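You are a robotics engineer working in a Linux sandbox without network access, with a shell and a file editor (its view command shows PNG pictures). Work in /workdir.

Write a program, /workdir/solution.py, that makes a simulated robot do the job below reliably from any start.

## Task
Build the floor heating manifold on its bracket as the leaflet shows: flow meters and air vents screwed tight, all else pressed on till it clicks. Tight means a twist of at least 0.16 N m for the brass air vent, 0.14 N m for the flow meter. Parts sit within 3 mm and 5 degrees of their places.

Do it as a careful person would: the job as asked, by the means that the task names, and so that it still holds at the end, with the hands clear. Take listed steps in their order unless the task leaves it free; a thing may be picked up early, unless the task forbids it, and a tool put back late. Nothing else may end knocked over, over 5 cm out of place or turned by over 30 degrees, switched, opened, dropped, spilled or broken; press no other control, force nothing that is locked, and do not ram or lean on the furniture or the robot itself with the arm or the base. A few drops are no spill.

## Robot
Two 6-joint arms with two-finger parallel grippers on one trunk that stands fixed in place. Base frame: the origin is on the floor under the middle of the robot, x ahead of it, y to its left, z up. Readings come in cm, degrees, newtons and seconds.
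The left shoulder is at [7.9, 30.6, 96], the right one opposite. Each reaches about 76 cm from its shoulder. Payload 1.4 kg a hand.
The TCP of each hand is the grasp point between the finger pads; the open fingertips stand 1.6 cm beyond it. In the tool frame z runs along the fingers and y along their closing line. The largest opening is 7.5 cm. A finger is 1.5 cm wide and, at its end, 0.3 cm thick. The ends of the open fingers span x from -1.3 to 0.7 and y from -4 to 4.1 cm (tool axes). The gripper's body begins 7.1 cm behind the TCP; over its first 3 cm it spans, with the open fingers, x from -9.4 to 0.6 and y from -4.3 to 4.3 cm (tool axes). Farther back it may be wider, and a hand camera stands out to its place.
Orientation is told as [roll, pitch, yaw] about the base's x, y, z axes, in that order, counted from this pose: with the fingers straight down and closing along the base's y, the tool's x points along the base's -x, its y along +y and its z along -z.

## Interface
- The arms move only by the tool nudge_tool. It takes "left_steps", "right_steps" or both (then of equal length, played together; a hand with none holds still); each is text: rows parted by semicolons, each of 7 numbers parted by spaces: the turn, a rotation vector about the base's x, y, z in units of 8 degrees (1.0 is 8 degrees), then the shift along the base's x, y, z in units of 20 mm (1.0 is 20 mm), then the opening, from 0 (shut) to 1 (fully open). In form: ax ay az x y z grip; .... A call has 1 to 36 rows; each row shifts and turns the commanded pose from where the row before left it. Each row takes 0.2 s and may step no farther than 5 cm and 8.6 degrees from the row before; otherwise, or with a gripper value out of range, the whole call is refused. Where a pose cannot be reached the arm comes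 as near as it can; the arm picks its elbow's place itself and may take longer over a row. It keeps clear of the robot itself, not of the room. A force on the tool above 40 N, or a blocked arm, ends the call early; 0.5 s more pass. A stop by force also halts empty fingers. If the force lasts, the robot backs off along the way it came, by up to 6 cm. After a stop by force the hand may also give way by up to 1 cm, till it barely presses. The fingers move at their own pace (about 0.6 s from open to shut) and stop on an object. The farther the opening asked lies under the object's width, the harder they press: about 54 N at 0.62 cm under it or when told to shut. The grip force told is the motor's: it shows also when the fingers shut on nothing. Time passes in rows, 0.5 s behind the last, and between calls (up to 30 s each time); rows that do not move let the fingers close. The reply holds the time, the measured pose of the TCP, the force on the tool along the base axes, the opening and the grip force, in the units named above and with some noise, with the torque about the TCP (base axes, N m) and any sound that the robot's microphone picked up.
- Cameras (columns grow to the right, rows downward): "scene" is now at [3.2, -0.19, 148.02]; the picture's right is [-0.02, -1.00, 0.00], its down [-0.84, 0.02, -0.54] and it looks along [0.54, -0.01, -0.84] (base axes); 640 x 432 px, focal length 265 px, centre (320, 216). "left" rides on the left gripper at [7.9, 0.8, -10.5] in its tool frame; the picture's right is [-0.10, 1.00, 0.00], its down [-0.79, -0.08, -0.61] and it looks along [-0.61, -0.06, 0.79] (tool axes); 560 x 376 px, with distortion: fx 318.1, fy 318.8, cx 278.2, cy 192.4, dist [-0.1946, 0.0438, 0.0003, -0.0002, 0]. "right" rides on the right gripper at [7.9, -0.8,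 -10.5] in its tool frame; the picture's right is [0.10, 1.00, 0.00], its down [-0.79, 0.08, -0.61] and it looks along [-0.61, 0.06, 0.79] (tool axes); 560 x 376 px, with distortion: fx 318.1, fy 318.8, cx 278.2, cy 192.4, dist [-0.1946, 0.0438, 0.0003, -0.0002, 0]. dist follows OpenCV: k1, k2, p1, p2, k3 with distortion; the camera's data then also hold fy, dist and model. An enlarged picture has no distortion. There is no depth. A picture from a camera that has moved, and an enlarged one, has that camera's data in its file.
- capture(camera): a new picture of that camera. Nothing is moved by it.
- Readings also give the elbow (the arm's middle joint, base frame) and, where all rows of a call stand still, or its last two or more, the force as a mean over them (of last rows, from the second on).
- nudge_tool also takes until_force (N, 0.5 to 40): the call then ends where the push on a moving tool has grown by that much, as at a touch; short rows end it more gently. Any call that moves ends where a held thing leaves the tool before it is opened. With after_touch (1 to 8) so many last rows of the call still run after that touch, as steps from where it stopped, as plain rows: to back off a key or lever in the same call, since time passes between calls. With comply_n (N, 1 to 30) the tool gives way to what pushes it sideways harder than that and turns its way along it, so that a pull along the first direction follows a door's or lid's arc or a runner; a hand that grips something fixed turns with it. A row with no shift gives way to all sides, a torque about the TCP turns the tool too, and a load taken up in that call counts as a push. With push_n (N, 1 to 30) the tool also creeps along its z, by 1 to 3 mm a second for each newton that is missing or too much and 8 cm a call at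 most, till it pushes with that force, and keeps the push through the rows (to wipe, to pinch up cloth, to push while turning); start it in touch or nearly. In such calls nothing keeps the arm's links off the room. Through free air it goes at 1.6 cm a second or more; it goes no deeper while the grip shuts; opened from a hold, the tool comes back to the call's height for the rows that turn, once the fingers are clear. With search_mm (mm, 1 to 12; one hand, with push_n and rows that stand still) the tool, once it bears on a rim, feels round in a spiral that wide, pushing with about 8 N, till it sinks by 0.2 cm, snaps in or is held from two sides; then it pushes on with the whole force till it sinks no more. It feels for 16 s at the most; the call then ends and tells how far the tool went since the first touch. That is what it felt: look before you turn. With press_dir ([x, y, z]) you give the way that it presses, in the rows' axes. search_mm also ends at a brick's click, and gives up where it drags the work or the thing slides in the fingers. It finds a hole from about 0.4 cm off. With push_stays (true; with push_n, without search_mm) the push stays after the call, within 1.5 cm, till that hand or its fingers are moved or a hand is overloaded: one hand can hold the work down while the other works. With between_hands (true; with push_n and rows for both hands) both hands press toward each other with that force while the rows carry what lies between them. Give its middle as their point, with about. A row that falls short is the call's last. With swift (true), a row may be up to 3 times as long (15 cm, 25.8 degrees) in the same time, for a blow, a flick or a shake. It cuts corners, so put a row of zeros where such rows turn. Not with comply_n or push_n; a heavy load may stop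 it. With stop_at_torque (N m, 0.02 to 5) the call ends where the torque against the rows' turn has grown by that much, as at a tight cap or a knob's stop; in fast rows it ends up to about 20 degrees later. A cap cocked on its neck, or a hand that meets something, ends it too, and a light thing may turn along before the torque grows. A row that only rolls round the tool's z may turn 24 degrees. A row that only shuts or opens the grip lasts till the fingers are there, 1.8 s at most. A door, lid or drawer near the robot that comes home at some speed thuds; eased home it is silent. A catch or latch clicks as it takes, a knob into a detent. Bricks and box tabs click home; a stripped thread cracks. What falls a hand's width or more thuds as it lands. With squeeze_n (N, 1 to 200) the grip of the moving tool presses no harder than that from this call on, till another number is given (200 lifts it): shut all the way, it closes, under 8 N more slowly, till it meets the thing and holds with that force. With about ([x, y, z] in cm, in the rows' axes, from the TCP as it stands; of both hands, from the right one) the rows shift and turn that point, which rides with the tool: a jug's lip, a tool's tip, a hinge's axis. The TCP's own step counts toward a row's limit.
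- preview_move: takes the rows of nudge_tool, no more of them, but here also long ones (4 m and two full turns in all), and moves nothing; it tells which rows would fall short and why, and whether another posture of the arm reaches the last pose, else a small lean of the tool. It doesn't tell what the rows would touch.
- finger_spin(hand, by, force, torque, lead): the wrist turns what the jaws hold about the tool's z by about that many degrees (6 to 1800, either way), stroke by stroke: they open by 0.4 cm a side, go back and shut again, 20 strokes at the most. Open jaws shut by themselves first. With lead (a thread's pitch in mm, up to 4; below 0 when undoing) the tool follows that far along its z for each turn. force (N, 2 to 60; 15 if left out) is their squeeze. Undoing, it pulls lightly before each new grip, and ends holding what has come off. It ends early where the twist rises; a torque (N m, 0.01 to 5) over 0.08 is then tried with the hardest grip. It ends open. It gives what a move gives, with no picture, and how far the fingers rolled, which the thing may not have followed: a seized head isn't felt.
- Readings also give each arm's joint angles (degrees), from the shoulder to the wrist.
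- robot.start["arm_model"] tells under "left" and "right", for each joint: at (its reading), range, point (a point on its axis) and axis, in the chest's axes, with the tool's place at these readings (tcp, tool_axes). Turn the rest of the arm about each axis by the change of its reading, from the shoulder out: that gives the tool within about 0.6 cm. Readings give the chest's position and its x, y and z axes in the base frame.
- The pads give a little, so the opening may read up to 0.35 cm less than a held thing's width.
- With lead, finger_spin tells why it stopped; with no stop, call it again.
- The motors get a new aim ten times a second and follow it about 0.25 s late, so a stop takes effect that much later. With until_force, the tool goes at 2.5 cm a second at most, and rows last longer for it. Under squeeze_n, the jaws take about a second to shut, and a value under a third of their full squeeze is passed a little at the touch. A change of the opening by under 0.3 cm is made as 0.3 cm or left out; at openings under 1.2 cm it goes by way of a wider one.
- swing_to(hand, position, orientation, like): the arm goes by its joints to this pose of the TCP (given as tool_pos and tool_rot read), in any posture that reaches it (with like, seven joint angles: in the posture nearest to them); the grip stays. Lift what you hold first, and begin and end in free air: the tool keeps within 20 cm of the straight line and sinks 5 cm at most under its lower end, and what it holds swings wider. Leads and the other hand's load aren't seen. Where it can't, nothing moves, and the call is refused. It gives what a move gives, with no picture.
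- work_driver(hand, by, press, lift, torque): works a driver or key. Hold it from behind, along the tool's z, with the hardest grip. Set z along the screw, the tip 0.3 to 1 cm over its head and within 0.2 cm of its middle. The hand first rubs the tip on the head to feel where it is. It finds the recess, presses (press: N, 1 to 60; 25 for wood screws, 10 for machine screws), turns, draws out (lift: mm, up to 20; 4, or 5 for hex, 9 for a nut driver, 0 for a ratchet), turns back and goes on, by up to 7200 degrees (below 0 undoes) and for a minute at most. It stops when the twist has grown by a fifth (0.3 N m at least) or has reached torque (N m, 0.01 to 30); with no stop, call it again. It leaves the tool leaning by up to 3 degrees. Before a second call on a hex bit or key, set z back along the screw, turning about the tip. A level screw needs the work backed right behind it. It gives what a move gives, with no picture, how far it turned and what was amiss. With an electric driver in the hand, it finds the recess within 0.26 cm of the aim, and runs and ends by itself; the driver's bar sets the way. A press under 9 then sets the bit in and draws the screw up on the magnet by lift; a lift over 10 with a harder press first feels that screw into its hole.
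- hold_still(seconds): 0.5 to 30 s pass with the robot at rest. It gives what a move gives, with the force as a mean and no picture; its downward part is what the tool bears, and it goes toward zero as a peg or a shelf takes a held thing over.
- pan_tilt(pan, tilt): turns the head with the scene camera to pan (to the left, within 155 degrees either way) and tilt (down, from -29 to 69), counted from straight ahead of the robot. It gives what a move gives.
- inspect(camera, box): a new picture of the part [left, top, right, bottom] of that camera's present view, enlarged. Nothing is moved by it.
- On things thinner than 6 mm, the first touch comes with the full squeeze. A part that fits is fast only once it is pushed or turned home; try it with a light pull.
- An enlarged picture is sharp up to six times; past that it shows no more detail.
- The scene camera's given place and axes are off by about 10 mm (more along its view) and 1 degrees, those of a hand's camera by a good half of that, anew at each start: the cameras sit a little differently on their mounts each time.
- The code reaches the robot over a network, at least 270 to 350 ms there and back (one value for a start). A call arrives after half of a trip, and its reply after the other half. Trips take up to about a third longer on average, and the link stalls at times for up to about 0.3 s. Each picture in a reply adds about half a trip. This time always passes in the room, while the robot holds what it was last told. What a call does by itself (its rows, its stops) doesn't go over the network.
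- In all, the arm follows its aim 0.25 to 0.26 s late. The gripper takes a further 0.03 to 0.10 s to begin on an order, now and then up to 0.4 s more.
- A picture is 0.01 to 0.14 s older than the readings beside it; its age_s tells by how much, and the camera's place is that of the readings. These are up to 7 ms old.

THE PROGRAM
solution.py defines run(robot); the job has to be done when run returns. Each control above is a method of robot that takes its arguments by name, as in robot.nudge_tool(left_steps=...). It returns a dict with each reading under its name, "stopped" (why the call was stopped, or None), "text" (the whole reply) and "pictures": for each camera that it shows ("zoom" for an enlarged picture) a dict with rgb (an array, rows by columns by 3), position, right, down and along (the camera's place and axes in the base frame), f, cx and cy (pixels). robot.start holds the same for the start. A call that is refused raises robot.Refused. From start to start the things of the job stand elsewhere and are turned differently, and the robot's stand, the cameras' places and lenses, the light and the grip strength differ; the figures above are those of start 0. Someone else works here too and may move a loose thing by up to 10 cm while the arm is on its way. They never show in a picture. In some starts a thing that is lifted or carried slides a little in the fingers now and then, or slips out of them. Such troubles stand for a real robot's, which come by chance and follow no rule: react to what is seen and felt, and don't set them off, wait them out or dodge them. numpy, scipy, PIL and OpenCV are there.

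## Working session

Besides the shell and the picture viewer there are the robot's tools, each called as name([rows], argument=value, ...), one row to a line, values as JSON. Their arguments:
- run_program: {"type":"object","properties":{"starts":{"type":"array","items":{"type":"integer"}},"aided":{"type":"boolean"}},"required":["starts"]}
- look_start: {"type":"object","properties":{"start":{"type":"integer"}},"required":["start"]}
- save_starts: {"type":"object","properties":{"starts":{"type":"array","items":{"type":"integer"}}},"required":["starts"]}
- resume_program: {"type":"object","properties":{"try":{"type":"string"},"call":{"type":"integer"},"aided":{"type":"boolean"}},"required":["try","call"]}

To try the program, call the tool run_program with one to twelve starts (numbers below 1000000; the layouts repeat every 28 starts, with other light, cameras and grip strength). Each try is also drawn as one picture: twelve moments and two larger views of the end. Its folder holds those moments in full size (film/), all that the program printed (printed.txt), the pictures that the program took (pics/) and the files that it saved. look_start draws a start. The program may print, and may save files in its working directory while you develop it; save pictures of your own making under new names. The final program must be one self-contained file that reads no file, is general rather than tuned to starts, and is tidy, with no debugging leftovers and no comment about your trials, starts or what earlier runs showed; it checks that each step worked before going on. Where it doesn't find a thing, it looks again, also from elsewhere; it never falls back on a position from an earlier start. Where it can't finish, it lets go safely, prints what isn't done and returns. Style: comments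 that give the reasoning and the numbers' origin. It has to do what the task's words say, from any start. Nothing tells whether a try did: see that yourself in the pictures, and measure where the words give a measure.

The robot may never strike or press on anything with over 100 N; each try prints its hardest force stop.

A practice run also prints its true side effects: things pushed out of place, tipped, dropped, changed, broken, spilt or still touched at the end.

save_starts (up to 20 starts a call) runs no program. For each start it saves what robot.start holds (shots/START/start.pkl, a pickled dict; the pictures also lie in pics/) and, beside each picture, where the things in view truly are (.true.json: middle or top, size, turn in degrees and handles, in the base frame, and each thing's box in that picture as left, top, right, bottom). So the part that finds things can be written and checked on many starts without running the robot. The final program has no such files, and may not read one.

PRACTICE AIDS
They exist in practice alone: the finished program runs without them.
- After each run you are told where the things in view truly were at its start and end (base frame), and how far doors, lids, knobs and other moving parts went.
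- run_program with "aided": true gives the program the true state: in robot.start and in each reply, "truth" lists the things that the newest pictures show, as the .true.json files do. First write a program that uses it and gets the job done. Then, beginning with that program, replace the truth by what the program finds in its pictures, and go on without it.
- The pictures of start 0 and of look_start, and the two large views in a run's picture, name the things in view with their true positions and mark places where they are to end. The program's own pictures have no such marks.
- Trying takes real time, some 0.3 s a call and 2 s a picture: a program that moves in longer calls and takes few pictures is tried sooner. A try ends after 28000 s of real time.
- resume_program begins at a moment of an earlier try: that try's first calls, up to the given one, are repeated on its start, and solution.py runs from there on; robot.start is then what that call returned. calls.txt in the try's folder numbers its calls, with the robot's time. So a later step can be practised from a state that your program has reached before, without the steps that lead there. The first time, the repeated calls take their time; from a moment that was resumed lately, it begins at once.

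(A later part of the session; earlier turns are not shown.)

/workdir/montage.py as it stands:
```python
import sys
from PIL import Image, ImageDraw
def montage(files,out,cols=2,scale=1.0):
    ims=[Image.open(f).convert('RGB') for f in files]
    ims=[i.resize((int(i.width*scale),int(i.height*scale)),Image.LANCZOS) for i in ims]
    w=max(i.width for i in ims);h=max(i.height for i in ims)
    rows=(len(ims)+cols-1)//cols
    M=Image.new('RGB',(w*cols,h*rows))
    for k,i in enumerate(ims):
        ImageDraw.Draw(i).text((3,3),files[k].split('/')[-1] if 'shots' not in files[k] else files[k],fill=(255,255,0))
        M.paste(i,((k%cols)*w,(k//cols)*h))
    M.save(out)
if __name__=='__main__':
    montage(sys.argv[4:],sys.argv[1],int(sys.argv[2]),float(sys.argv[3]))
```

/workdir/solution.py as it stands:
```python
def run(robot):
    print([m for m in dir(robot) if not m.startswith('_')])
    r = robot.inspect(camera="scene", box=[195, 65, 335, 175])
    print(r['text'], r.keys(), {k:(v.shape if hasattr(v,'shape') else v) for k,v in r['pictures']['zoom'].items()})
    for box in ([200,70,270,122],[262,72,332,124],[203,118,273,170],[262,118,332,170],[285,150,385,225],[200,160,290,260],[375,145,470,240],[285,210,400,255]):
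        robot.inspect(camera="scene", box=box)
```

View /workdir/tmp/a.png

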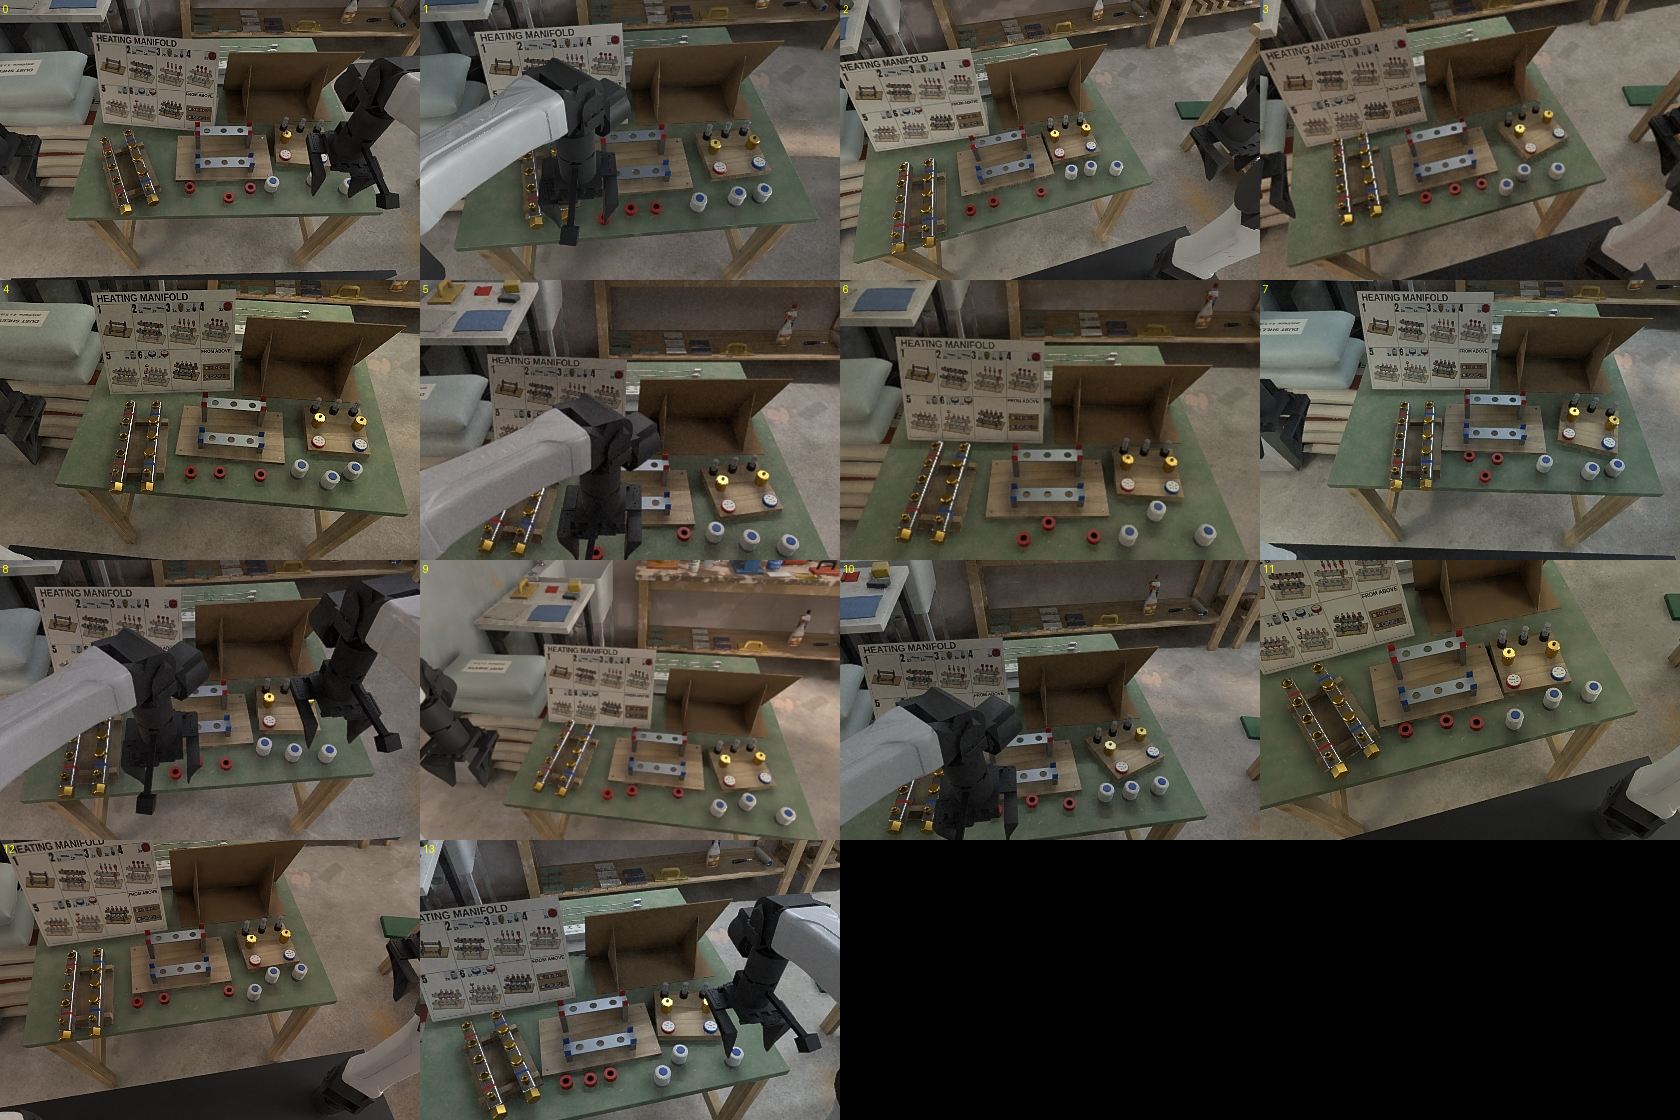

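```bash
cd /workdir
cat > kin.py <<'EOF'
import numpy as np
from scipy.spatial.transform import Rotation as Rot
R0=np.diag([-1.,1.,-1.])
def rpy2R(rpy): return Rot.from_euler('xyz',rpy,degrees=True).as_matrix()@R0
def R2rpy(R): return Rot.from_matrix(R@R0.T).as_euler('xyz',degrees=True)
def rv(v): return Rot.from_rotvec(v).as_matrix()
def hand(az,tilt): return rpy2R([0,-tilt,az])
class Kin:
    def __init__(s,m,chest=(0,0,96.)):
        idx=[0,1,3,4,5,6]
        s.q0=np.array(m['at'])[idx]; s.rng=np.array(m['range'])[idx]
        s.pt=np.array(m['point'])[idx]+chest; s.ax=np.array(m['axis'])[idx]; s.ax/=np.linalg.norm(s.ax,axis=1)[:,None]
        s.tcp=np.array(m['tcp'])+chest; s.R=Rot.from_matrix(np.array(m['tool_axes']).T).as_matrix()
    def fk(s,q,jac=False):
        R=np.eye(3);t=np.zeros(3);P=[];A=[]
        for i in range(6):
            P.append(R@s.pt[i]+t);A.append(R@s.ax[i])
            r=rv(s.ax[i]*np.radians(q[i]-s.q0[i]))
            t=t+R@(s.pt[i]-r@s.pt[i]);R=R@r
        p=R@s.tcp+t;Rt=R@s.R
        if jac:
            A=np.array(A);P=np.array(P)
            return p,Rt,np.vstack([np.cross(A,p-P).T,A.T]),P
        return p,Rt
    def ik(s,p,R,q=None):
        q=np.array(s.q0 if q is None else q,float)
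        for it in range(80):
            pp,RR,J,_=s.fk(q,True)
            e=np.r_[p-pp,20*Rot.from_matrix(R@RR.T).as_rotvec()]
            if np.linalg.norm(e)<1e-3:break
            J=J.copy();J[3:]*=20
            dq=np.degrees(np.linalg.solve(J.T@J+.5*np.eye(6),J.T@e))
            dq*=min(1,15/np.abs(dq).max())
            lo=s.rng[:,0].copy();lo[2]=15
            q=np.clip(q+dq,lo,s.rng[:,1])
        return q,np.linalg.norm(e)
EOF
cat > exp.py <<'EOF'
import time
def rows(dp,dr,g,n=None,still=0):
    n=n or int(max(1,np.ceil(np.linalg.norm(dp)/3),np.ceil(np.degrees(np.linalg.norm(dr))/7)))
    r=' '.join('%.5f'%v for v in np.r_[np.degrees(dr)/8/n,np.array(dp)/2/n,g])
    return ';'.join([r]*n+['0 0 0 0 0 0 %.3f'%g]*still)
def run(robot):
    S=robot.start
    K=Kin(S['arm_model']['right'])
    p=np.array(S['right_tool_pos']);R=rpy2R(S['right_tool_rot'])
    for tgt,az,tilt in (([62,-5,90],0,0),([53,-5,86],0,0),([62,-5,90],25,30),([62,-5,90],25,45),([50,-30,90],0,0),([54,-30,90],0,0)):
        dr=Rot.from_matrix(hand(az,tilt)@R.T).as_rotvec()
        r=robot.preview_move(right_steps=rows(np.array(tgt)-p,dr,1,n=1))
        print(tgt,az,tilt,r['text'],K.ik(np.array(tgt),hand(az,tilt)))
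    tgt=np.array([58,-12,98.]);Rt=hand(25,50)
    t=time.time()
    r=robot.nudge_tool(right_steps=rows(tgt-p,Rot.from_matrix(Rt@R.T).as_rotvec(),1))
    print(time.time()-t,r['text'],r.keys(),r['pictures'].keys())
    def show(tag,r): print(tag,r['time'],r['right_tool_pos'],r['right_tool_rot'],r['right_force'],r['right_torque'],r['right_joint angles'])
    r=robot.hold_still(seconds=1);show('still',r)
    for ax in range(3):
        for sg in (1,1,1,1,-1,-1,-1,-1,-1,-1):
            d=np.zeros(3);d[ax]=.2*sg
            r=robot.nudge_tool(right_steps=rows(d,np.zeros(3),1));show(str(d),r)
    r=robot.capture(camera='right');print(r['text'],r.keys())
    robot.capture(camera='scene')
EOF
cat kin.py exp.py > solution.py
```

```text
(no output)
```

run_program(starts=[0])

```text
start 0: the program ran to its end; ended at 37 s after 40 calls; force stops 0; side effects: none; picture: runs/005_start0/film.png
truly, at the start (base frame, cm): red flow bar middle [49.3, 28.2, 78.3], turned 23.0 degrees; blue return bar middle [52.4, 20.8, 78.3], turned 23.0 degrees; flow meter middle [68.7, -28.8, 78.6], turned -97.0 degrees; flow meter middle [68.0, -34.7, 78.6], turned -97.0 degrees; flow meter middle [67.2, -40.7, 78.6], turned -97.0 degrees; red locking collar middle [45.2, 4.8, 74.9], turned -81.0 degrees; red locking collar middle [41.5, -7.4, 74.9], turned -108.0 degrees; red locking collar middle [44.7, -14.5, 74.9], turned -66.0 degrees; brass air vent middle [62.7, -28.1, 78.3], turned -97.0 degrees; brass air vent middle [61.3, -40.0, 78.3], turned -97.0 degrees; white valve head middle [44.8, -20.9, 76.7], turned -63.0 degrees; white valve head middle [46.9, -34.9, 76.7], turned -100.0 degrees; white valve head middle [43.7, -44.6, 76.7], turned -88.0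 degrees; red thermometer middle [56.2, -27.3, 75.8], turned -97.0 degrees; blue thermometer middle [54.8, -39.2, 75.8], turned -97.0 degrees; bar rest middle [51.5, 24.8, 75.3], turned -67.0 degrees
truly, at the end (base frame, cm): red flow bar middle [49.3, 28.2, 78.3], turned 23.0 degrees; blue return bar middle [52.4, 20.8, 78.3], turned 23.0 degrees; flow meter middle [68.7, -28.8, 78.6], turned -97.0 degrees; flow meter middle [68.0, -34.7, 78.6], turned -97.0 degrees; flow meter middle [67.2, -40.7, 78.6], turned -97.0 degrees; red locking collar middle [45.2, 4.8, 74.9], turned -81.0 degrees; red locking collar middle [41.5, -7.4, 74.9], turned -108.0 degrees; red locking collar middle [44.7, -14.5, 74.9], turned -66.0 degrees; brass air vent middle [62.7, -28.1, 78.3], turned -97.0 degrees; brass air vent middle [61.3, -40.0, 78.3], turned -97.0 degrees; white valve head middle [44.8, -20.9, 76.7], turned -63.0 degrees; white valve head middle [46.9, -34.9, 76.7], turned -100.0 degrees; white valve head middle [43.7, -44.6, 76.7], turned -88.0 degrees; red thermometer middle [56.2, -27.3, 75.8], turned -97.0 degrees; blue thermometer middle [54.8, -39.2, 75.8], turned -97.0 degrees; drilled parts block middle [61.7, -34.0, 75.1], turned -97.0 degrees
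 0.0, 82.3, 21.1, 85.0, -4.2]
[0.  0.2 0. ] 20.3 [57.39, -11.3, 97.81] [0.1, -49.4, 25.3] [-1.8, -0.9, -0.4] [0.01, 0.02, 0.07] [18.8, 27.7, 0.0, 82.0, 21.1, 85.0, -4.2]
[ 0.  -0.2  0. ] 21.3 [57.39, -11.35, 97.82] [0.1, -49.5, 25.3] [1.3, 0.5, -0.2] [-0.02, 0.02, 0.02] [18.8, 27.6, 0.0, 82.0, 21.1, 85.0, -4.2]
[ 0.  -0.2  0. ] 22.3 [57.42, -11.52, 97.79] [0.1, -49.4, 25.1] [2.5, 1.3, -0.3] [-0.03, 0.02, 0.02] [18.6, 27.6, 0.0, 82.1, 21.1, 85.0, -4.2]
[ 0.  -0.2  0. ] 23.3 [57.45, -11.71, 97.81] [0.1, -49.4, 24.9] [1.8, 0.3, 1.2] [-0.04, 0.02, -0.03] [18.4, 27.6, 0.0, 82.1, 21.1, 85.0, -4.2]
[ 0.  -0.2  0. ] 24.3 [57.44, -11.92, 97.74] [0.1, -49.3, 24.7] [2.7, 2.1, 0.7] [-0.04, 0.03, -0.04] [18.2, 27.4, 0.0, 82.4, 21.1, 84.9, -4.3]
[ 0.  -0.2  0. ] 25.3 [57.43, -12.16, 97.74] [0.2, -49.2, 24.5] [2.4, 0.3, -0.1] [-0.03, 0.04, -0.05] [17.9, 27.3, 0.0, 82.6, 21.1, 84.9, -4.3]
[ 0.  -0.2  0. ] 26.4 [57.4, -12.41, 97.6] [0.2, -49.1, 24.3] [2.0, 1.9, -0.2] [0.01, 0.06, -0.01] [17.7, 27.2, 0.0, 83.0, 20.9, 84.9, -4.3]
[0.  0.  0.2] 27.4 [57.48, -12.37, 97.77] [0.1, -49.3, 24.3] [0.6, -0.2, -1.5] [0.0, 0.02, -0.03] [17.7, 27.2, 0.0, 82.7, 21.0, 84.8, -4.3]
[0.  0.  0.2] 28.3 [57.63, -12.33, 98.11] [0.1, -49.8, 24.4] [0.8, 0.2, -1.6] [-0.01, 0.01, -0.07] [17.7, 27.2, 0.0, 82.3, 21.0, 84.8, -4.3]
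[0.  0.  0.2] 29.3 [57.68, -12.31, 98.33] [0.0, -50.0, 24.4] [0.1, 0.5, -1.8] [0.01, -0.05, 0.02] [17.7, 27.0, 0.0, 82.1, 21.1, 84.8, -4.3]
[0.  0.  0.2] 30.3 [57.79, -12.3, 98.65] [0.0, -50.2, 24.4] [-1.1, 0.2, -0.9] [0.01, -0.03, -0.02] [17.6, 27.0, 0.0, 81.5, 21.5, 84.8, -4.3]
[ 0.   0.  -0.2] 31.3 [57.68, -12.33, 98.49] [0.0, -50.0, 24.4] [2.4, -0.1, 0.2] [0.0, 0.02, -0.05] [17.7, 27.0, 0.0, 81.6, 21.6, 84.8, -4.3]
[ 0.   0.  -0.2] 32.3 [57.54, -12.38, 98.24] [0.1, -49.6, 24.3] [1.9, 0.5, 0.7] [0.0, 0.03, -0.04] [17.6, 27.0, 0.0, 82.0, 21.6, 84.8, -4.3]
[ 0.   0.  -0.2] 33.3 [57.41, -12.42, 97.94] [0.2, -49.2, 24.3] [0.7, 0.7, -0.6] [-0.06, 0.04, -0.03] [17.6, 27.0, 0.0, 82.5, 21.5, 84.8, -4.4]
[ 0.   0.  -0.2] 34.4 [57.48, -12.43, 97.92] [0.1, -49.3, 24.3] [1.6, 0.5, 1.0] [0.02, 0.05, -0.03] [17.6, 27.0, 0.0, 82.6, 21.3, 84.8, -4.4]
[ 0.   0.  -0.2] 35.4 [57.46, -12.46, 97.72] [0.1, -49.4, 24.3] [2.4, 0.8, 1.6] [-0.02, 0.03, -0.01] [17.6, 27.0, 0.0, 83.1, 20.8, 84.8, -4.4]
[ 0.   0.  -0.2] 36.3 [57.41, -12.44, 97.44] [0.1, -49.3, 24.3] [1.2, 0.0, 0.1] [-0.02, 0.03, 0.0] [17.6, 27.0, 0.0, 83.7, 20.2, 84.8, -4.4]
taken dict_keys(['stopped', 'text', 'taken', 'pictures'])
```

```bash
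cd /workdir; ls runs/*/pics | tail -20
```

```text
006_zoom.json
006_zoom.png
007_zoom.json
007_zoom.png
008_zoom.json
008_zoom.png
009_zoom.json
009_zoom.png

runs/005_start0/pics:
000_left.json
000_left.png
000_right.json
000_right.png
000_scene.json
000_scene.png
045_right.json
045_right.png
046_scene.json
046_scene.png
```

```bash
cd /workdir; cat runs/005_start0/printed.txt | head -70; P=runs/005_start0/pics; python3 montage.py tmp/a.png 2 1.3 $P/045_right.png $P/046_scene.png
```

```text
[62, -5, 90] 0 0 right hand would fall short: row 1 (row 1: joint 4 at its end (1 is at the shoulder); short by 20.0 cm and 0.0 degrees; no clear posture reaches the last pose from here) (array([ 22.43578362, 100.81456278,  15.        ,  88.        ,
        89.98642542,  23.19482992]), np.float64(34.08003726886194))
[53, -5, 86] 0 0 right hand would fall short: row 1 (row 1: joint 4 at its end (1 is at the shoulder); short by 7.6 cm and 0.0 degrees; no clear posture reaches the last pose from here; it does with the tool turned by [11.0, -11.0, 0.0] degrees about the base axes) (array([25.89686253, 90.27175889, 15.        , 88.        , 89.95346671,
       26.29997577]), np.float64(16.657242163148894))
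[62, -5, 90] 25 30 right hand would fall short: row 1 (row 1: the arm can't take that pose from this posture; short by 4.5 cm and 4.0 degrees; no clear posture reaches the last pose from here; it does with the tool turned by [6.0, -14.0, 0.0] degrees about the base axes) (array([23.9846016 , 79.4494878 , 15.        , 74.70981972, 89.48959894,
       -0.8685424 ]), np.float64(14.2753105701214))
[62, -5, 90] 25 45 every row is in reach (array([23.90333633, 50.49058025, 59.40010129, 25.11465332, 89.2167389 ,
       -0.77689151]), np.float64(2.766462658604239e-05))
[50, -30, 90] 0 0 every row is in reach (array([ 2.70798652e-04,  5.37543691e+01,  4.45026270e+01,  8.17430123e+01,
        8.99954581e+01, -2.49415346e-03]), np.float64(3.778035484401587e-05))
[54, -30, 90] 0 0 right hand would fall short: row 1 (row 1: joint 4 at its end (1 is at the shoulder); short by 3.5 cm and 0.0 degrees; no clear posture reaches the last pose from here; it does with the tool turned by [11.0, -11.0, 0.0] degrees about the base axes) (array([ 5.13265474e-04,  7.61384786e+01,  1.50000000e+01,  8.80000000e+01,
        8.99952978e+01, -2.14859100e-03]), np.float64(6.266610182254645))
2.019886016845703 time: 4.7
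left_tool_pos: [29.96, 39.15, 100.14]
left_tool_rot: [0.4, 0.7, 0.6]
left_force: [0.3, 0.5, 0.1]
left_torque: [0.01, -0.02, -0.04]
left_gripper_width: 7.51
left_finger_force: 0.0
left_joint angles: [-17.7, 6.3, 0.0, 93.3, 81.0, 90.5, -17.1]
left_elbow: [10.59, 31.5, 122.19]
right_tool_pos: [57.28, -12.32, 97.64]
right_tool_rot: [0.5, -48.4, 23.6]
right_force: [-2.2, 0.5, -0.4]
right_torque: [-0.03, 0.05, -0.04]
right_gripper_width: 7.51
right_finger_force: 0.0
right_joint angles: [17.9, 27.4, 0.0, 82.1, 22.3, 85.3, -3.8]
right_elbow: [19.51, -25.59, 119.39]
right joints allow a turn about the tool's z of: [120.0, -110.0]
chest position: [-0.02, -0.01, 95.97]
chest axes: [[1.0, 0.0, 0.0], [0.0, 1.0, 0.0], [0.0, 0.0, 1.0]]
head pan, tilt: [-1.4, 57.2] dict_keys(['stopped', 'text', 'time', 'left_tool_pos', 'left_tool_rot', 'left_force', 'left_torque', 'left_gripper_width', 'left_finger_force', 'left_joint angles', 'left_elbow', 'right_tool_pos', 'right_tool_rot', 'right_force', 'right_torque', 'right_gripper_width', 'right_finger_force', 'right_joint angles', 'right_elbow', "right joints allow a turn about the tool's z of", 'chest position', 'chest axes', 'head pan, tilt', 'pictures']) dict_keys([])
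still 6.5 [57.59, -12.18, 97.94] [0.1, -49.4, 24.2] [-2.7, -1.1, 0.4] [0.0, 0.05, -0.04] [17.9, 27.5, 0.0, 81.9, 21.4, 85.1, -4.1]
[0.2 0.  0. ] 7.5 [57.94, -12.15, 98.01] [0.1, -49.7, 24.2] [-2.6, -0.2, -0.5] [0.01, 0.03, -0.05] [17.8, 28.0, 0.0, 81.1, 21.4, 85.0, -4.2]
[0.2 0.  0. ] 8.5 [58.2, -12.12, 98.01] [0.1, -49.8, 24.2] [-2.3, 0.5, -1.8] [0.03, 0.03, -0.05] [17.7, 28.5, 0.0, 80.5, 21.4, 85.0, -4.2]
[0.2 0.  0. ] 9.4 [58.53, -12.01, 98.16] [0.0, -50.2, 24.3] [-1.8, -0.9, -1.1] [0.01, -0.01, -0.01] [17.7, 29.0, 0.0, 79.6, 21.4, 84.9, -4.2]
[0.2 0.  0. ] 10.4 [58.81, -11.96, 98.29] [-0.1, -50.5, 24.4] [-4.0, -0.7, -0.4] [0.02, 0.01, 0.0] [17.7, 29.5, 0.0, 78.8, 21.4, 84.9, -4.3]
[-0.2  0.   0. ] 11.4 [58.75, -11.97, 98.2] [0.0, -50.4, 24.4] [1.2, 1.2, 0.9] [0.01, 0.0, -0.06] [17.7, 29.4, 0.0, 79.0, 21.4, 84.9, -4.3]
[-0.2  0.   0. ] 12.4 [58.42, -11.99, 97.76] [0.1, -49.7, 24.4] [2.5, 1.3, 1.0] [-0.03, 0.02, 0.0] [17.8, 29.3, 0.0, 79.8, 21.4, 84.9, -4.3]
[-0.2  0.   0. ] 13.4 [58.21, -12.03, 97.73] [0.1, -49.5, 24.4] [2.7, 0.2, -0.7] [0.03, 0.0, -0.02] [17.8, 28.9, 0.0, 80.4, 21.4, 84.9, -4.3]
[-0.2  0.   0. ] 14.4 [57.93, -12.04, 97.65] [0.1, -49.3, 24.4] [3.4, 0.8, 0.8] [-0.01, 0.01, 0.01] [17.9, 28.5, 0.0, 81.0, 21.4, 84.9, -4.3]
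[-0.2  0.   0. ] 15.4 [57.74, -12.06, 97.64] [0.2, -49.2, 24.4] [2.8, 1.3, 1.4] [-0.02, 0.02, -0.04] [17.9, 28.1, 0.0, 81.5, 21.4, 84.9, -4.3]
[-0.2  0.   0. ] 16.4 [57.49, -12.08, 97.61] [0.2, -49.1, 24.5] [2.5, 1.0, -0.4] [-0.01, 0.0, -0.02] [18.0, 27.6, 0.0, 82.3, 21.2, 84.9, -4.3]
[0.  0.2 0. ] 17.4 [57.41, -11.88, 97.62] [0.2, -49.2, 24.7] [2.3, 1.9, -0.1] [0.0, 0.0, 0.0] [18.2, 27.6, 0.0, 82.3, 21.1, 84.9, -4.3]
[0.  0.2 0. ] 18.4 [57.37, -11.68, 97.64] [0.1, -49.2, 24.9] [-1.7, -0.5, -1.9] [0.02, 0.03, 0.01] [18.4, 27.6, 0.0, 82.3, 21.1, 85.0, -4.2]
[0.  0.2 0. ] 19.4 [57.31, -11.42, 97.65] [0.1, -49.2, 25.2] [-0.5, -1.4, -0.3] [-0.05, -0.01, -0.01] [18.7, 27.6, 0.0, 82.3, 21.1, 85.0, -4.2]
[0.  0.2 0. ] 20.3 [57.39, -11.3, 97.81] [0.1, -49.4, 25.3] [-1.8, -0.9, -0.4] [0.01, 0.02, 0.07] [18.8, 27.7, 0.0, 82.0, 21.1, 85.0, -4.2]
[ 0.  -0.2  0. ] 21.3 [57.39, -11.35, 97.82] [0.1, -49.5, 25.3] [1.3, 0.5, -0.2] [-0.02, 0.02, 0.02] [18.8, 27.6, 0.0, 82.0, 21.1, 85.0, -4.2]
[ 0.  -0.2  0. ] 22.3 [57.42, -11.52, 97.79] [0.1, -49.4, 25.1] [2.5, 1.3, -0.3] [-0.03, 0.02, 0.02] [18.6, 27.6, 0.0, 82.1, 21.1, 85.0, -4.2]
[ 0.  -0.2  0. ] 23.3 [57.45, -11.71, 97.81] [0.1, -49.4, 24.9] [1.8, 0.3, 1.2] [-0.04, 0.02, -0.03] [18.4, 27.6, 0.0, 82.1, 21.1, 85.0, -4.2]
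[ 0.  -0.2  0. ] 24.3 [57.44, -11.92, 97.74] [0.1, -49.3, 24.7] [2.7, 2.1, 0.7] [-0.04, 0.03, -0.04] [18.2, 27.4, 0.0, 82.4, 21.1, 84.9, -4.3]
[ 0.  -0.2  0. ] 25.3 [57.43, -12.16, 97.74] [0.2, -49.2, 24.5] [2.4, 0.3, -0.1] [-0.03, 0.04, -0.05] [17.9, 27.3, 0.0, 82.6, 21.1, 84.9, -4.3]
[ 0.  -0.2  0. ] 26.4 [57.4, -12.41, 97.6] [0.2, -49.1, 24.3] [2.0, 1.9, -0.2] [0.01, 0.06, -0.01] [17.7, 27.2, 0.0, 83.0, 20.9, 84.9, -4.3]
[0.  0.  0.2] 27.4 [57.48, -12.37, 97.77] [0.1, -49.3, 24.3] [0.6, -0.2, -1.5] [0.0, 0.02, -0.03] [17.7, 27.2, 0.0, 82.7, 21.0, 84.8, -4.3]
[0.  0.  0.2] 28.3 [57.63, -12.33, 98.11] [0.1, -49.8, 24.4] [0.8, 0.2, -1.6] [-0.01, 0.01, -0.07] [17.7, 27.2, 0.0, 82.3, 21.0, 84.8, -4.3]
[0.  0.  0.2] 29.3 [57.68, -12.31, 98.33] [0.0, -50.0, 24.4] [0.1, 0.5, -1.8] [0.01, -0.05, 0.02] [17.7, 27.0, 0.0, 82.1, 21.1, 84.8, -4.3]
[0.  0.  0.2] 30.3 [57.79, -12.3, 98.65] [0.0, -50.2, 24.4] [-1.1, 0.2, -0.9] [0.01, -0.03, -0.02] [17.6, 27.0, 0.0, 81.5, 21.5, 84.8, -4.3]
[ 0.   0.  -0.2] 31.3 [57.68, -12.33, 98.49] [0.0, -50.0, 24.4] [2.4, -0.1, 0.2] [0.0, 0.02, -0.05] [17.7, 27.0, 0.0, 81.6, 21.6, 84.8, -4.3]
[ 0.   0.  -0.2] 32.3 [57.54, -12.38, 98.24] [0.1, -49.6, 24.3] [1.9, 0.5, 0.7] [0.0, 0.03, -0.04] [17.6, 27.0, 0.0, 82.0, 21.6, 84.8, -4.3]
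[ 0.   0.  -0.2] 33.3 [57.41, -12.42, 97.94] [0.2, -49.2, 24.3] [0.7, 0.7, -0.6] [-0.06, 0.04, -0.03] [17.6, 27.0, 0.0, 82.5, 21.5, 84.8, -4.4]
[ 0.   0.  -0.2] 34.4 [57.48, -12.43, 97.92] [0.1, -49.3, 24.3] [1.6, 0.5, 1.0] [0.02, 0.05, -0.03] [17.6, 27.0, 0.0, 82.6, 21.3, 84.8, -4.4]
[ 0.   0.  -0.2] 35.4 [57.46, -12.46, 97.72] [0.1, -49.4, 24.3] [2.4, 0.8, 1.6] [-0.02, 0.03, -0.01] [17.6, 27.0, 0.0, 83.1, 20.8, 84.8, -4.4]
[ 0.   0.  -0.2] 36.3 [57.41, -12.44, 97.44] [0.1, -49.3, 24.3] [1.2, 0.0, 0.1] [-0.02, 0.03, 0.0] [17.6, 27.0, 0.0, 83.7, 20.2, 84.8, -4.4]
taken dict_keys(['stopped', 'text', 'taken', 'pictures'])
```

View /workdir/tmp/a.png

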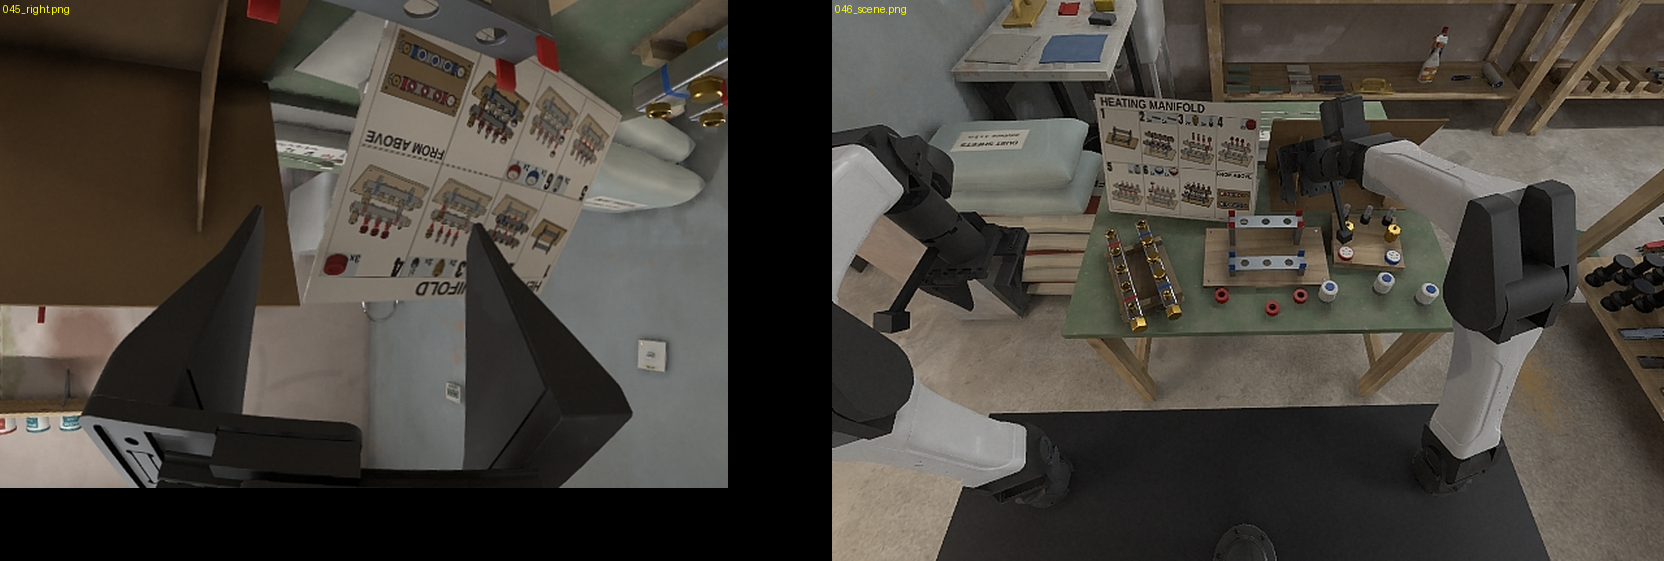

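```bash
cd /workdir; cat > dev.py <<'EOF'
import cv2, time
def proj(c,P):
    P=np.asarray(P,float)-c['position']
    x=P@c['right'];y=P@c['down'];z=P@c['along']
    x=x/z;y=y/z
    if 'dist' in c:
        k1,k2,p1,p2,k3=c['dist'];r2=x*x+y*y;k=1+k1*r2+k2*r2*r2+k3*r2**3
        x,y=x*k+2*p1*x*y+p2*(r2+2*x*x),y*k+p1*(r2+2*y*y)+2*p2*x*y
    return np.stack([c['cx']+c['f']*x,c['cy']+c.get('fy',c['f'])*y],-1)
class H:
    def __init__(s,robot,side,cmd=None):
        s.rb=robot;s.side=side;s.r=robot.start
        s.p=np.array(s.r[side+'_tool_pos']);s.R=rpy2R(s.r[side+'_tool_rot']);s.g=min(1,s.r[side+'_gripper_width']/7.5)
        if cmd: s.p=np.array(cmd[0],float);s.R=cmd[1];s.g=cmd[2]
    def mp(s): return np.array(s.r[s.side+'_tool_pos'])
    def mR(s): return rpy2R(s.r[s.side+'_tool_rot'])
    def sync(s): s.p=s.mp();s.R=s.mR()
    def show(s,tag=''):
        r=s.r;k=s.side
        extra=[l for l in r['text'].split('\n') if not l.startswith(('left','right','chest','head','time'))]
        print(tag,k[0],'t',r['time'],'cmd',s.p.round(2),'p',r[k+'_tool_pos'],r[k+'_tool_rot'],'F',r[k+'_force'],'T',r[k+'_torque'],'w',r[k+'_gripper_width'],r[k+'_finger_force'],extra)
    def go(s,p=None,R=None,g=None,v=3,w=7,still=0,n=None,tag=None,**kw):
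        p=s.p if p is None else np.array(p,float);R=s.R if R is None else R
        if g is not None:s.g=g
        dp=p-s.p;dr=np.degrees(Rot.from_matrix(R@s.R.T).as_rotvec())
        n=n or int(max(1,np.ceil(np.linalg.norm(dp)/v),np.ceil(np.linalg.norm(dr)/w)))
        row=' '.join('%.5f'%x for x in np.r_[dr/8/n,dp/2/n,s.g])
        rows=[row]*n+['0 0 0 0 0 0 %.4f'%s.g]*still
        s.p=p;s.R=R
        while rows:
            s.r=s.rb.nudge_tool(**{s.side+'_steps':';'.join(rows[:36])},**kw);rows=rows[36:]
            if s.r['stopped']:break
        if tag is not None or s.r['stopped']: s.show(tag or '')
        return s.r
    def cam(s):
        sg=1 if s.side=='left' else -1
        R=s.mR()
        return dict(position=s.mp()+R@[7.9,.8*sg,-10.5],right=R@[-.1*sg,1,0],down=R@[-.79,-.08*sg,-.61],along=R@[-.61,-.06*sg,.79],f=318.1,fy=318.8,cx=278.2,cy=192.4,dist=[-.1946,.0438,.0003,-.0002,0])
    def zoom(s,P,k=3): return zoom(s.rb,s.side,s.cam(),P,k)
    def pic(s): return s.rb.capture(camera=s.side)
def zoom(robot,name,c,P,k=6):
    W,Hh=(640,432) if name=='scene' else (560,376)
    u,v=proj(c,P);w=W/k/2;h=Hh/k/2
    u=np.clip(u,w,W-w);v=np.clip(v,h,Hh-h)
    return robot.inspect(camera=name,box=[int(u-w),int(v-h),int(u+w),int(v+h)])
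def truth(r,tag=''):
    print(tag,'TRUTH',' | '.join('%s %s y%s t%s'%(t['name'],t['centre'],t['yaw'],t['tilt']) for t in r.get('truth',[])))
EOF
cat > exp.py <<'EOF'
def run(robot):
    L=H(robot,'left');R=H(robot,'right')
    sc=robot.start['pictures']['scene']
    R.go([30,-45,100])
    for P in ([49.3,28.2,79],[52.4,20.8,79],[58,-4,80],[62,-34,78]): zoom(robot,'scene',sc,P,5)
    # bars from the side
    L.go([44,16,100],hand(90,20))
    L.go([52,22,90],hand(113,35),still=3,tag='bars')
    L.pic();L.zoom([52.4,20.8,79],2)
    zoom(robot,'scene',sc,L.mp()+[0,-3,2],4)
    L.go([45,20,92],hand(0,20));L.go([44,26,86],hand(23,35),still=3,tag='barend')
    L.pic();L.zoom([38,23,78],2)
    L.go([44,26,96]);L.go([50,5,96],hand(-30,30));L.go([55,0,92],hand(-20,35),still=3,tag='bracket')
    L.pic()
    L.go([35,30,100],hand(0,0))
    R.go([50,-33,95],hand(0,30));R.go([56,-33,84],hand(0,50),still=3,tag='parts')
    R.pic();R.zoom([62.7,-28.1,78.3],5);R.zoom([68,-34.7,78.6],6);R.zoom([56.2,-27.3,75.8],4)
    R.go([50,-30,95],hand(0,30));R.go([45,-18,92],hand(0,0));R.go([44,-18,84],hand(0,15),still=3,tag='parts')
    R.pic();R.zoom([44.8,-20.9,76.7],3);R.zoom([44.7,-14.5,75],4)
    R.go([44,-18,100],hand(0,0));R.go([42,-6,105],hand(0,0),still=3,tag='gripper')
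    L.go([40,14,108],hand(-90,50),still=3,tag='observer')
    L.pic();L.zoom(R.mp()+[0,0,2],3)
    R.go(g=0,still=4,tag='shut');L.zoom(R.mp()+[0,0,2],3);R.pic()
    R.go(R=hand(-90,0),g=.4,still=4,tag='turned');L.zoom(R.mp()+[0,0,2],3);L.pic()
EOF
cat kin.py dev.py exp.py > solution.py
```

```text
(no output)
```

run_program(starts=[0], aided=true)

```text
start 0: the program ran to its end; ended at 56 s after 42 calls; force stops 0; side effects: none; picture: runs/006_start0/film.png
truly, at the start (base frame, cm): red flow bar middle [49.3, 28.2, 78.3], turned 23.0 degrees; blue return bar middle [52.4, 20.8, 78.3], turned 23.0 degrees; flow meter middle [68.7, -28.8, 78.6], turned -97.0 degrees; flow meter middle [68.0, -34.7, 78.6], turned -97.0 degrees; flow meter middle [67.2, -40.7, 78.6], turned -97.0 degrees; red locking collar middle [45.2, 4.8, 74.9], turned -81.0 degrees; red locking collar middle [41.5, -7.4, 74.9], turned -108.0 degrees; red locking collar middle [44.7, -14.5, 74.9], turned -66.0 degrees; brass air vent middle [62.7, -28.1, 78.3], turned -97.0 degrees; brass air vent middle [61.3, -40.0, 78.3], turned -97.0 degrees; white valve head middle [44.8, -20.9, 76.7], turned -63.0 degrees; white valve head middle [46.9, -34.9, 76.7], turned -100.0 degrees; white valve head middle [43.7, -44.6, 76.7], turned -88.0 degrees; red thermometer middle [56.2, -27.3, 75.8], turned -97.0 degrees; blue thermometer middle [54.8, -39.2, 75.8], turned -97.0 degrees; bar rest middle [51.5, 24.8, 75.3], turned -67.0 degrees
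truly, at the end (base frame, cm): red flow bar middle [49.3, 28.2, 78.3], turned 23.0 degrees; blue return bar middle [52.4, 20.8, 78.3], turned 23.0 degrees; flow meter middle [68.7, -28.8, 78.6], turned -97.0 degrees; flow meter middle [68.0, -34.7, 78.6], turned -97.0 degrees; flow meter middle [67.2, -40.7, 78.6], turned -97.0 degrees; red locking collar middle [45.2, 4.8, 74.9], turned -81.0 degrees; red locking collar middle [41.5, -7.4, 74.9], turned -108.0 degrees; red locking collar middle [44.7, -14.5, 74.9], turned -66.0 degrees; brass air vent middle [62.7, -28.1, 78.3], turned -97.0 degrees; brass air vent middle [61.3, -40.0, 78.3], turned -97.0 degrees; white valve head middle [44.8, -20.9, 76.7], turned -63.0 degrees; white valve head middle [46.9, -34.9, 76.7], turned -100.0 degrees; white valve head middle [43.7, -44.6, 76.7], turned -88.0 degrees; red thermometer middle [56.2, -27.3, 75.8], turned -97.0 degrees; blue thermometer middle [54.8, -39.2, 75.8], turned -97.0 degrees; drilled parts block middle [61.7, -34.0, 75.1], turned -97.0 degrees
bars l t 8.6 cmd [52. 22. 90.] p [45.65, 23.96, 93.84] [6.1, -24.0, 83.6] F [-3.2, -0.3, 0.1] T [0.0, 0.01, 0.01] w 7.51 0.0 []
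barend l t 16.3 cmd [44. 26. 86.] p [37.63, 28.13, 89.6] [5.5, -23.8, -6.2] F [2.0, -0.9, 0.9] T [0.02, 0.02, 0.0] w 7.51 0.0 []
bracket l t 23.2 cmd [55.  0. 92.] p [48.56, 2.5, 95.92] [5.3, -24.3, -49.2] F [-2.8, 2.9, -1.1] T [-0.01, 0.0, -0.06] w 7.51 0.1 []
parts r t 31.4 cmd [ 56. -33.  84.] p [55.94, -33.17, 84.07] [-1.1, -49.7, 0.8] F [0.0, 0.0, 1.0] T [-0.02, 0.03, 0.0] w 7.51 0.1 []
parts r t 38.7 cmd [ 44. -18.  84.] p [43.71, -17.93, 83.87] [-0.1, -14.3, 0.4] F [2.3, 0.3, -0.8] T [0.04, 0.01, 0.03] w 7.51 0.0 []
gripper r t 42.9 cmd [ 42.  -6. 105.] p [43.83, -17.46, 98.33] [0.0, -2.5, 0.5] F [-2.6, -1.0, -1.3] T [0.03, -0.01, -0.01] w 7.51 0.0 []
observer l t 46.7 cmd [ 40.  14. 108.] p [38.1, 10.28, 109.45] [21.0, -41.3, -127.1] F [-1.4, 0.5, -1.7] T [0.04, -0.04, 0.05] w 7.51 0.1 []
shut r t 49.8 cmd [ 42.  -6. 105.] p [43.87, -17.32, 98.41] [0.0, -2.6, 0.4] F [-4.0, -0.2, -1.6] T [0.0, -0.06, 0.01] w 0.0 40.4 []
turned r t 54.9 cmd [ 42.  -6. 105.] p [43.66, -17.22, 98.14] [-0.5, -2.1, -89.3] F [1.9, 1.1, 0.8] T [0.0, 0.03, 0.0] w 2.99 0.0 []
```

```bash
cd /workdir; P=runs/006_start0/pics; ls $P/*.png | tr '\n' ' '; F=($(ls $P/*.png | tail -n +8)); python3 montage.py tmp/a.png 3 1 ${F[@]:0:9}; python3 montage.py tmp/b.png 3 1 ${F[@]:9:12}
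```

```text
runs/006_start0/pics/000_left.png runs/006_start0/pics/000_right.png runs/006_start0/pics/000_scene.png runs/006_start0/pics/002_zoom.png runs/006_start0/pics/003_zoom.png runs/006_start0/pics/004_zoom.png runs/006_start0/pics/005_zoom.png runs/006_start0/pics/009_left.png runs/006_start0/pics/010_zoom.png runs/006_start0/pics/011_zoom.png runs/006_start0/pics/015_left.png runs/006_start0/pics/016_zoom.png runs/006_start0/pics/021_left.png runs/006_start0/pics/026_right.png runs/006_start0/pics/028_zoom.png runs/006_start0/pics/029_zoom.png runs/006_start0/pics/030_zoom.png runs/006_start0/pics/035_right.png runs/006_start0/pics/036_zoom.png runs/006_start0/pics/037_zoom.png runs/006_start0/pics/042_left.png runs/006_start0/pics/044_zoom.png runs/006_start0/pics/046_zoom.png runs/006_start0/pics/047_right.png runs/006_start0/pics/050_zoom.png runs/006_start0/pics/051_left.png 
```

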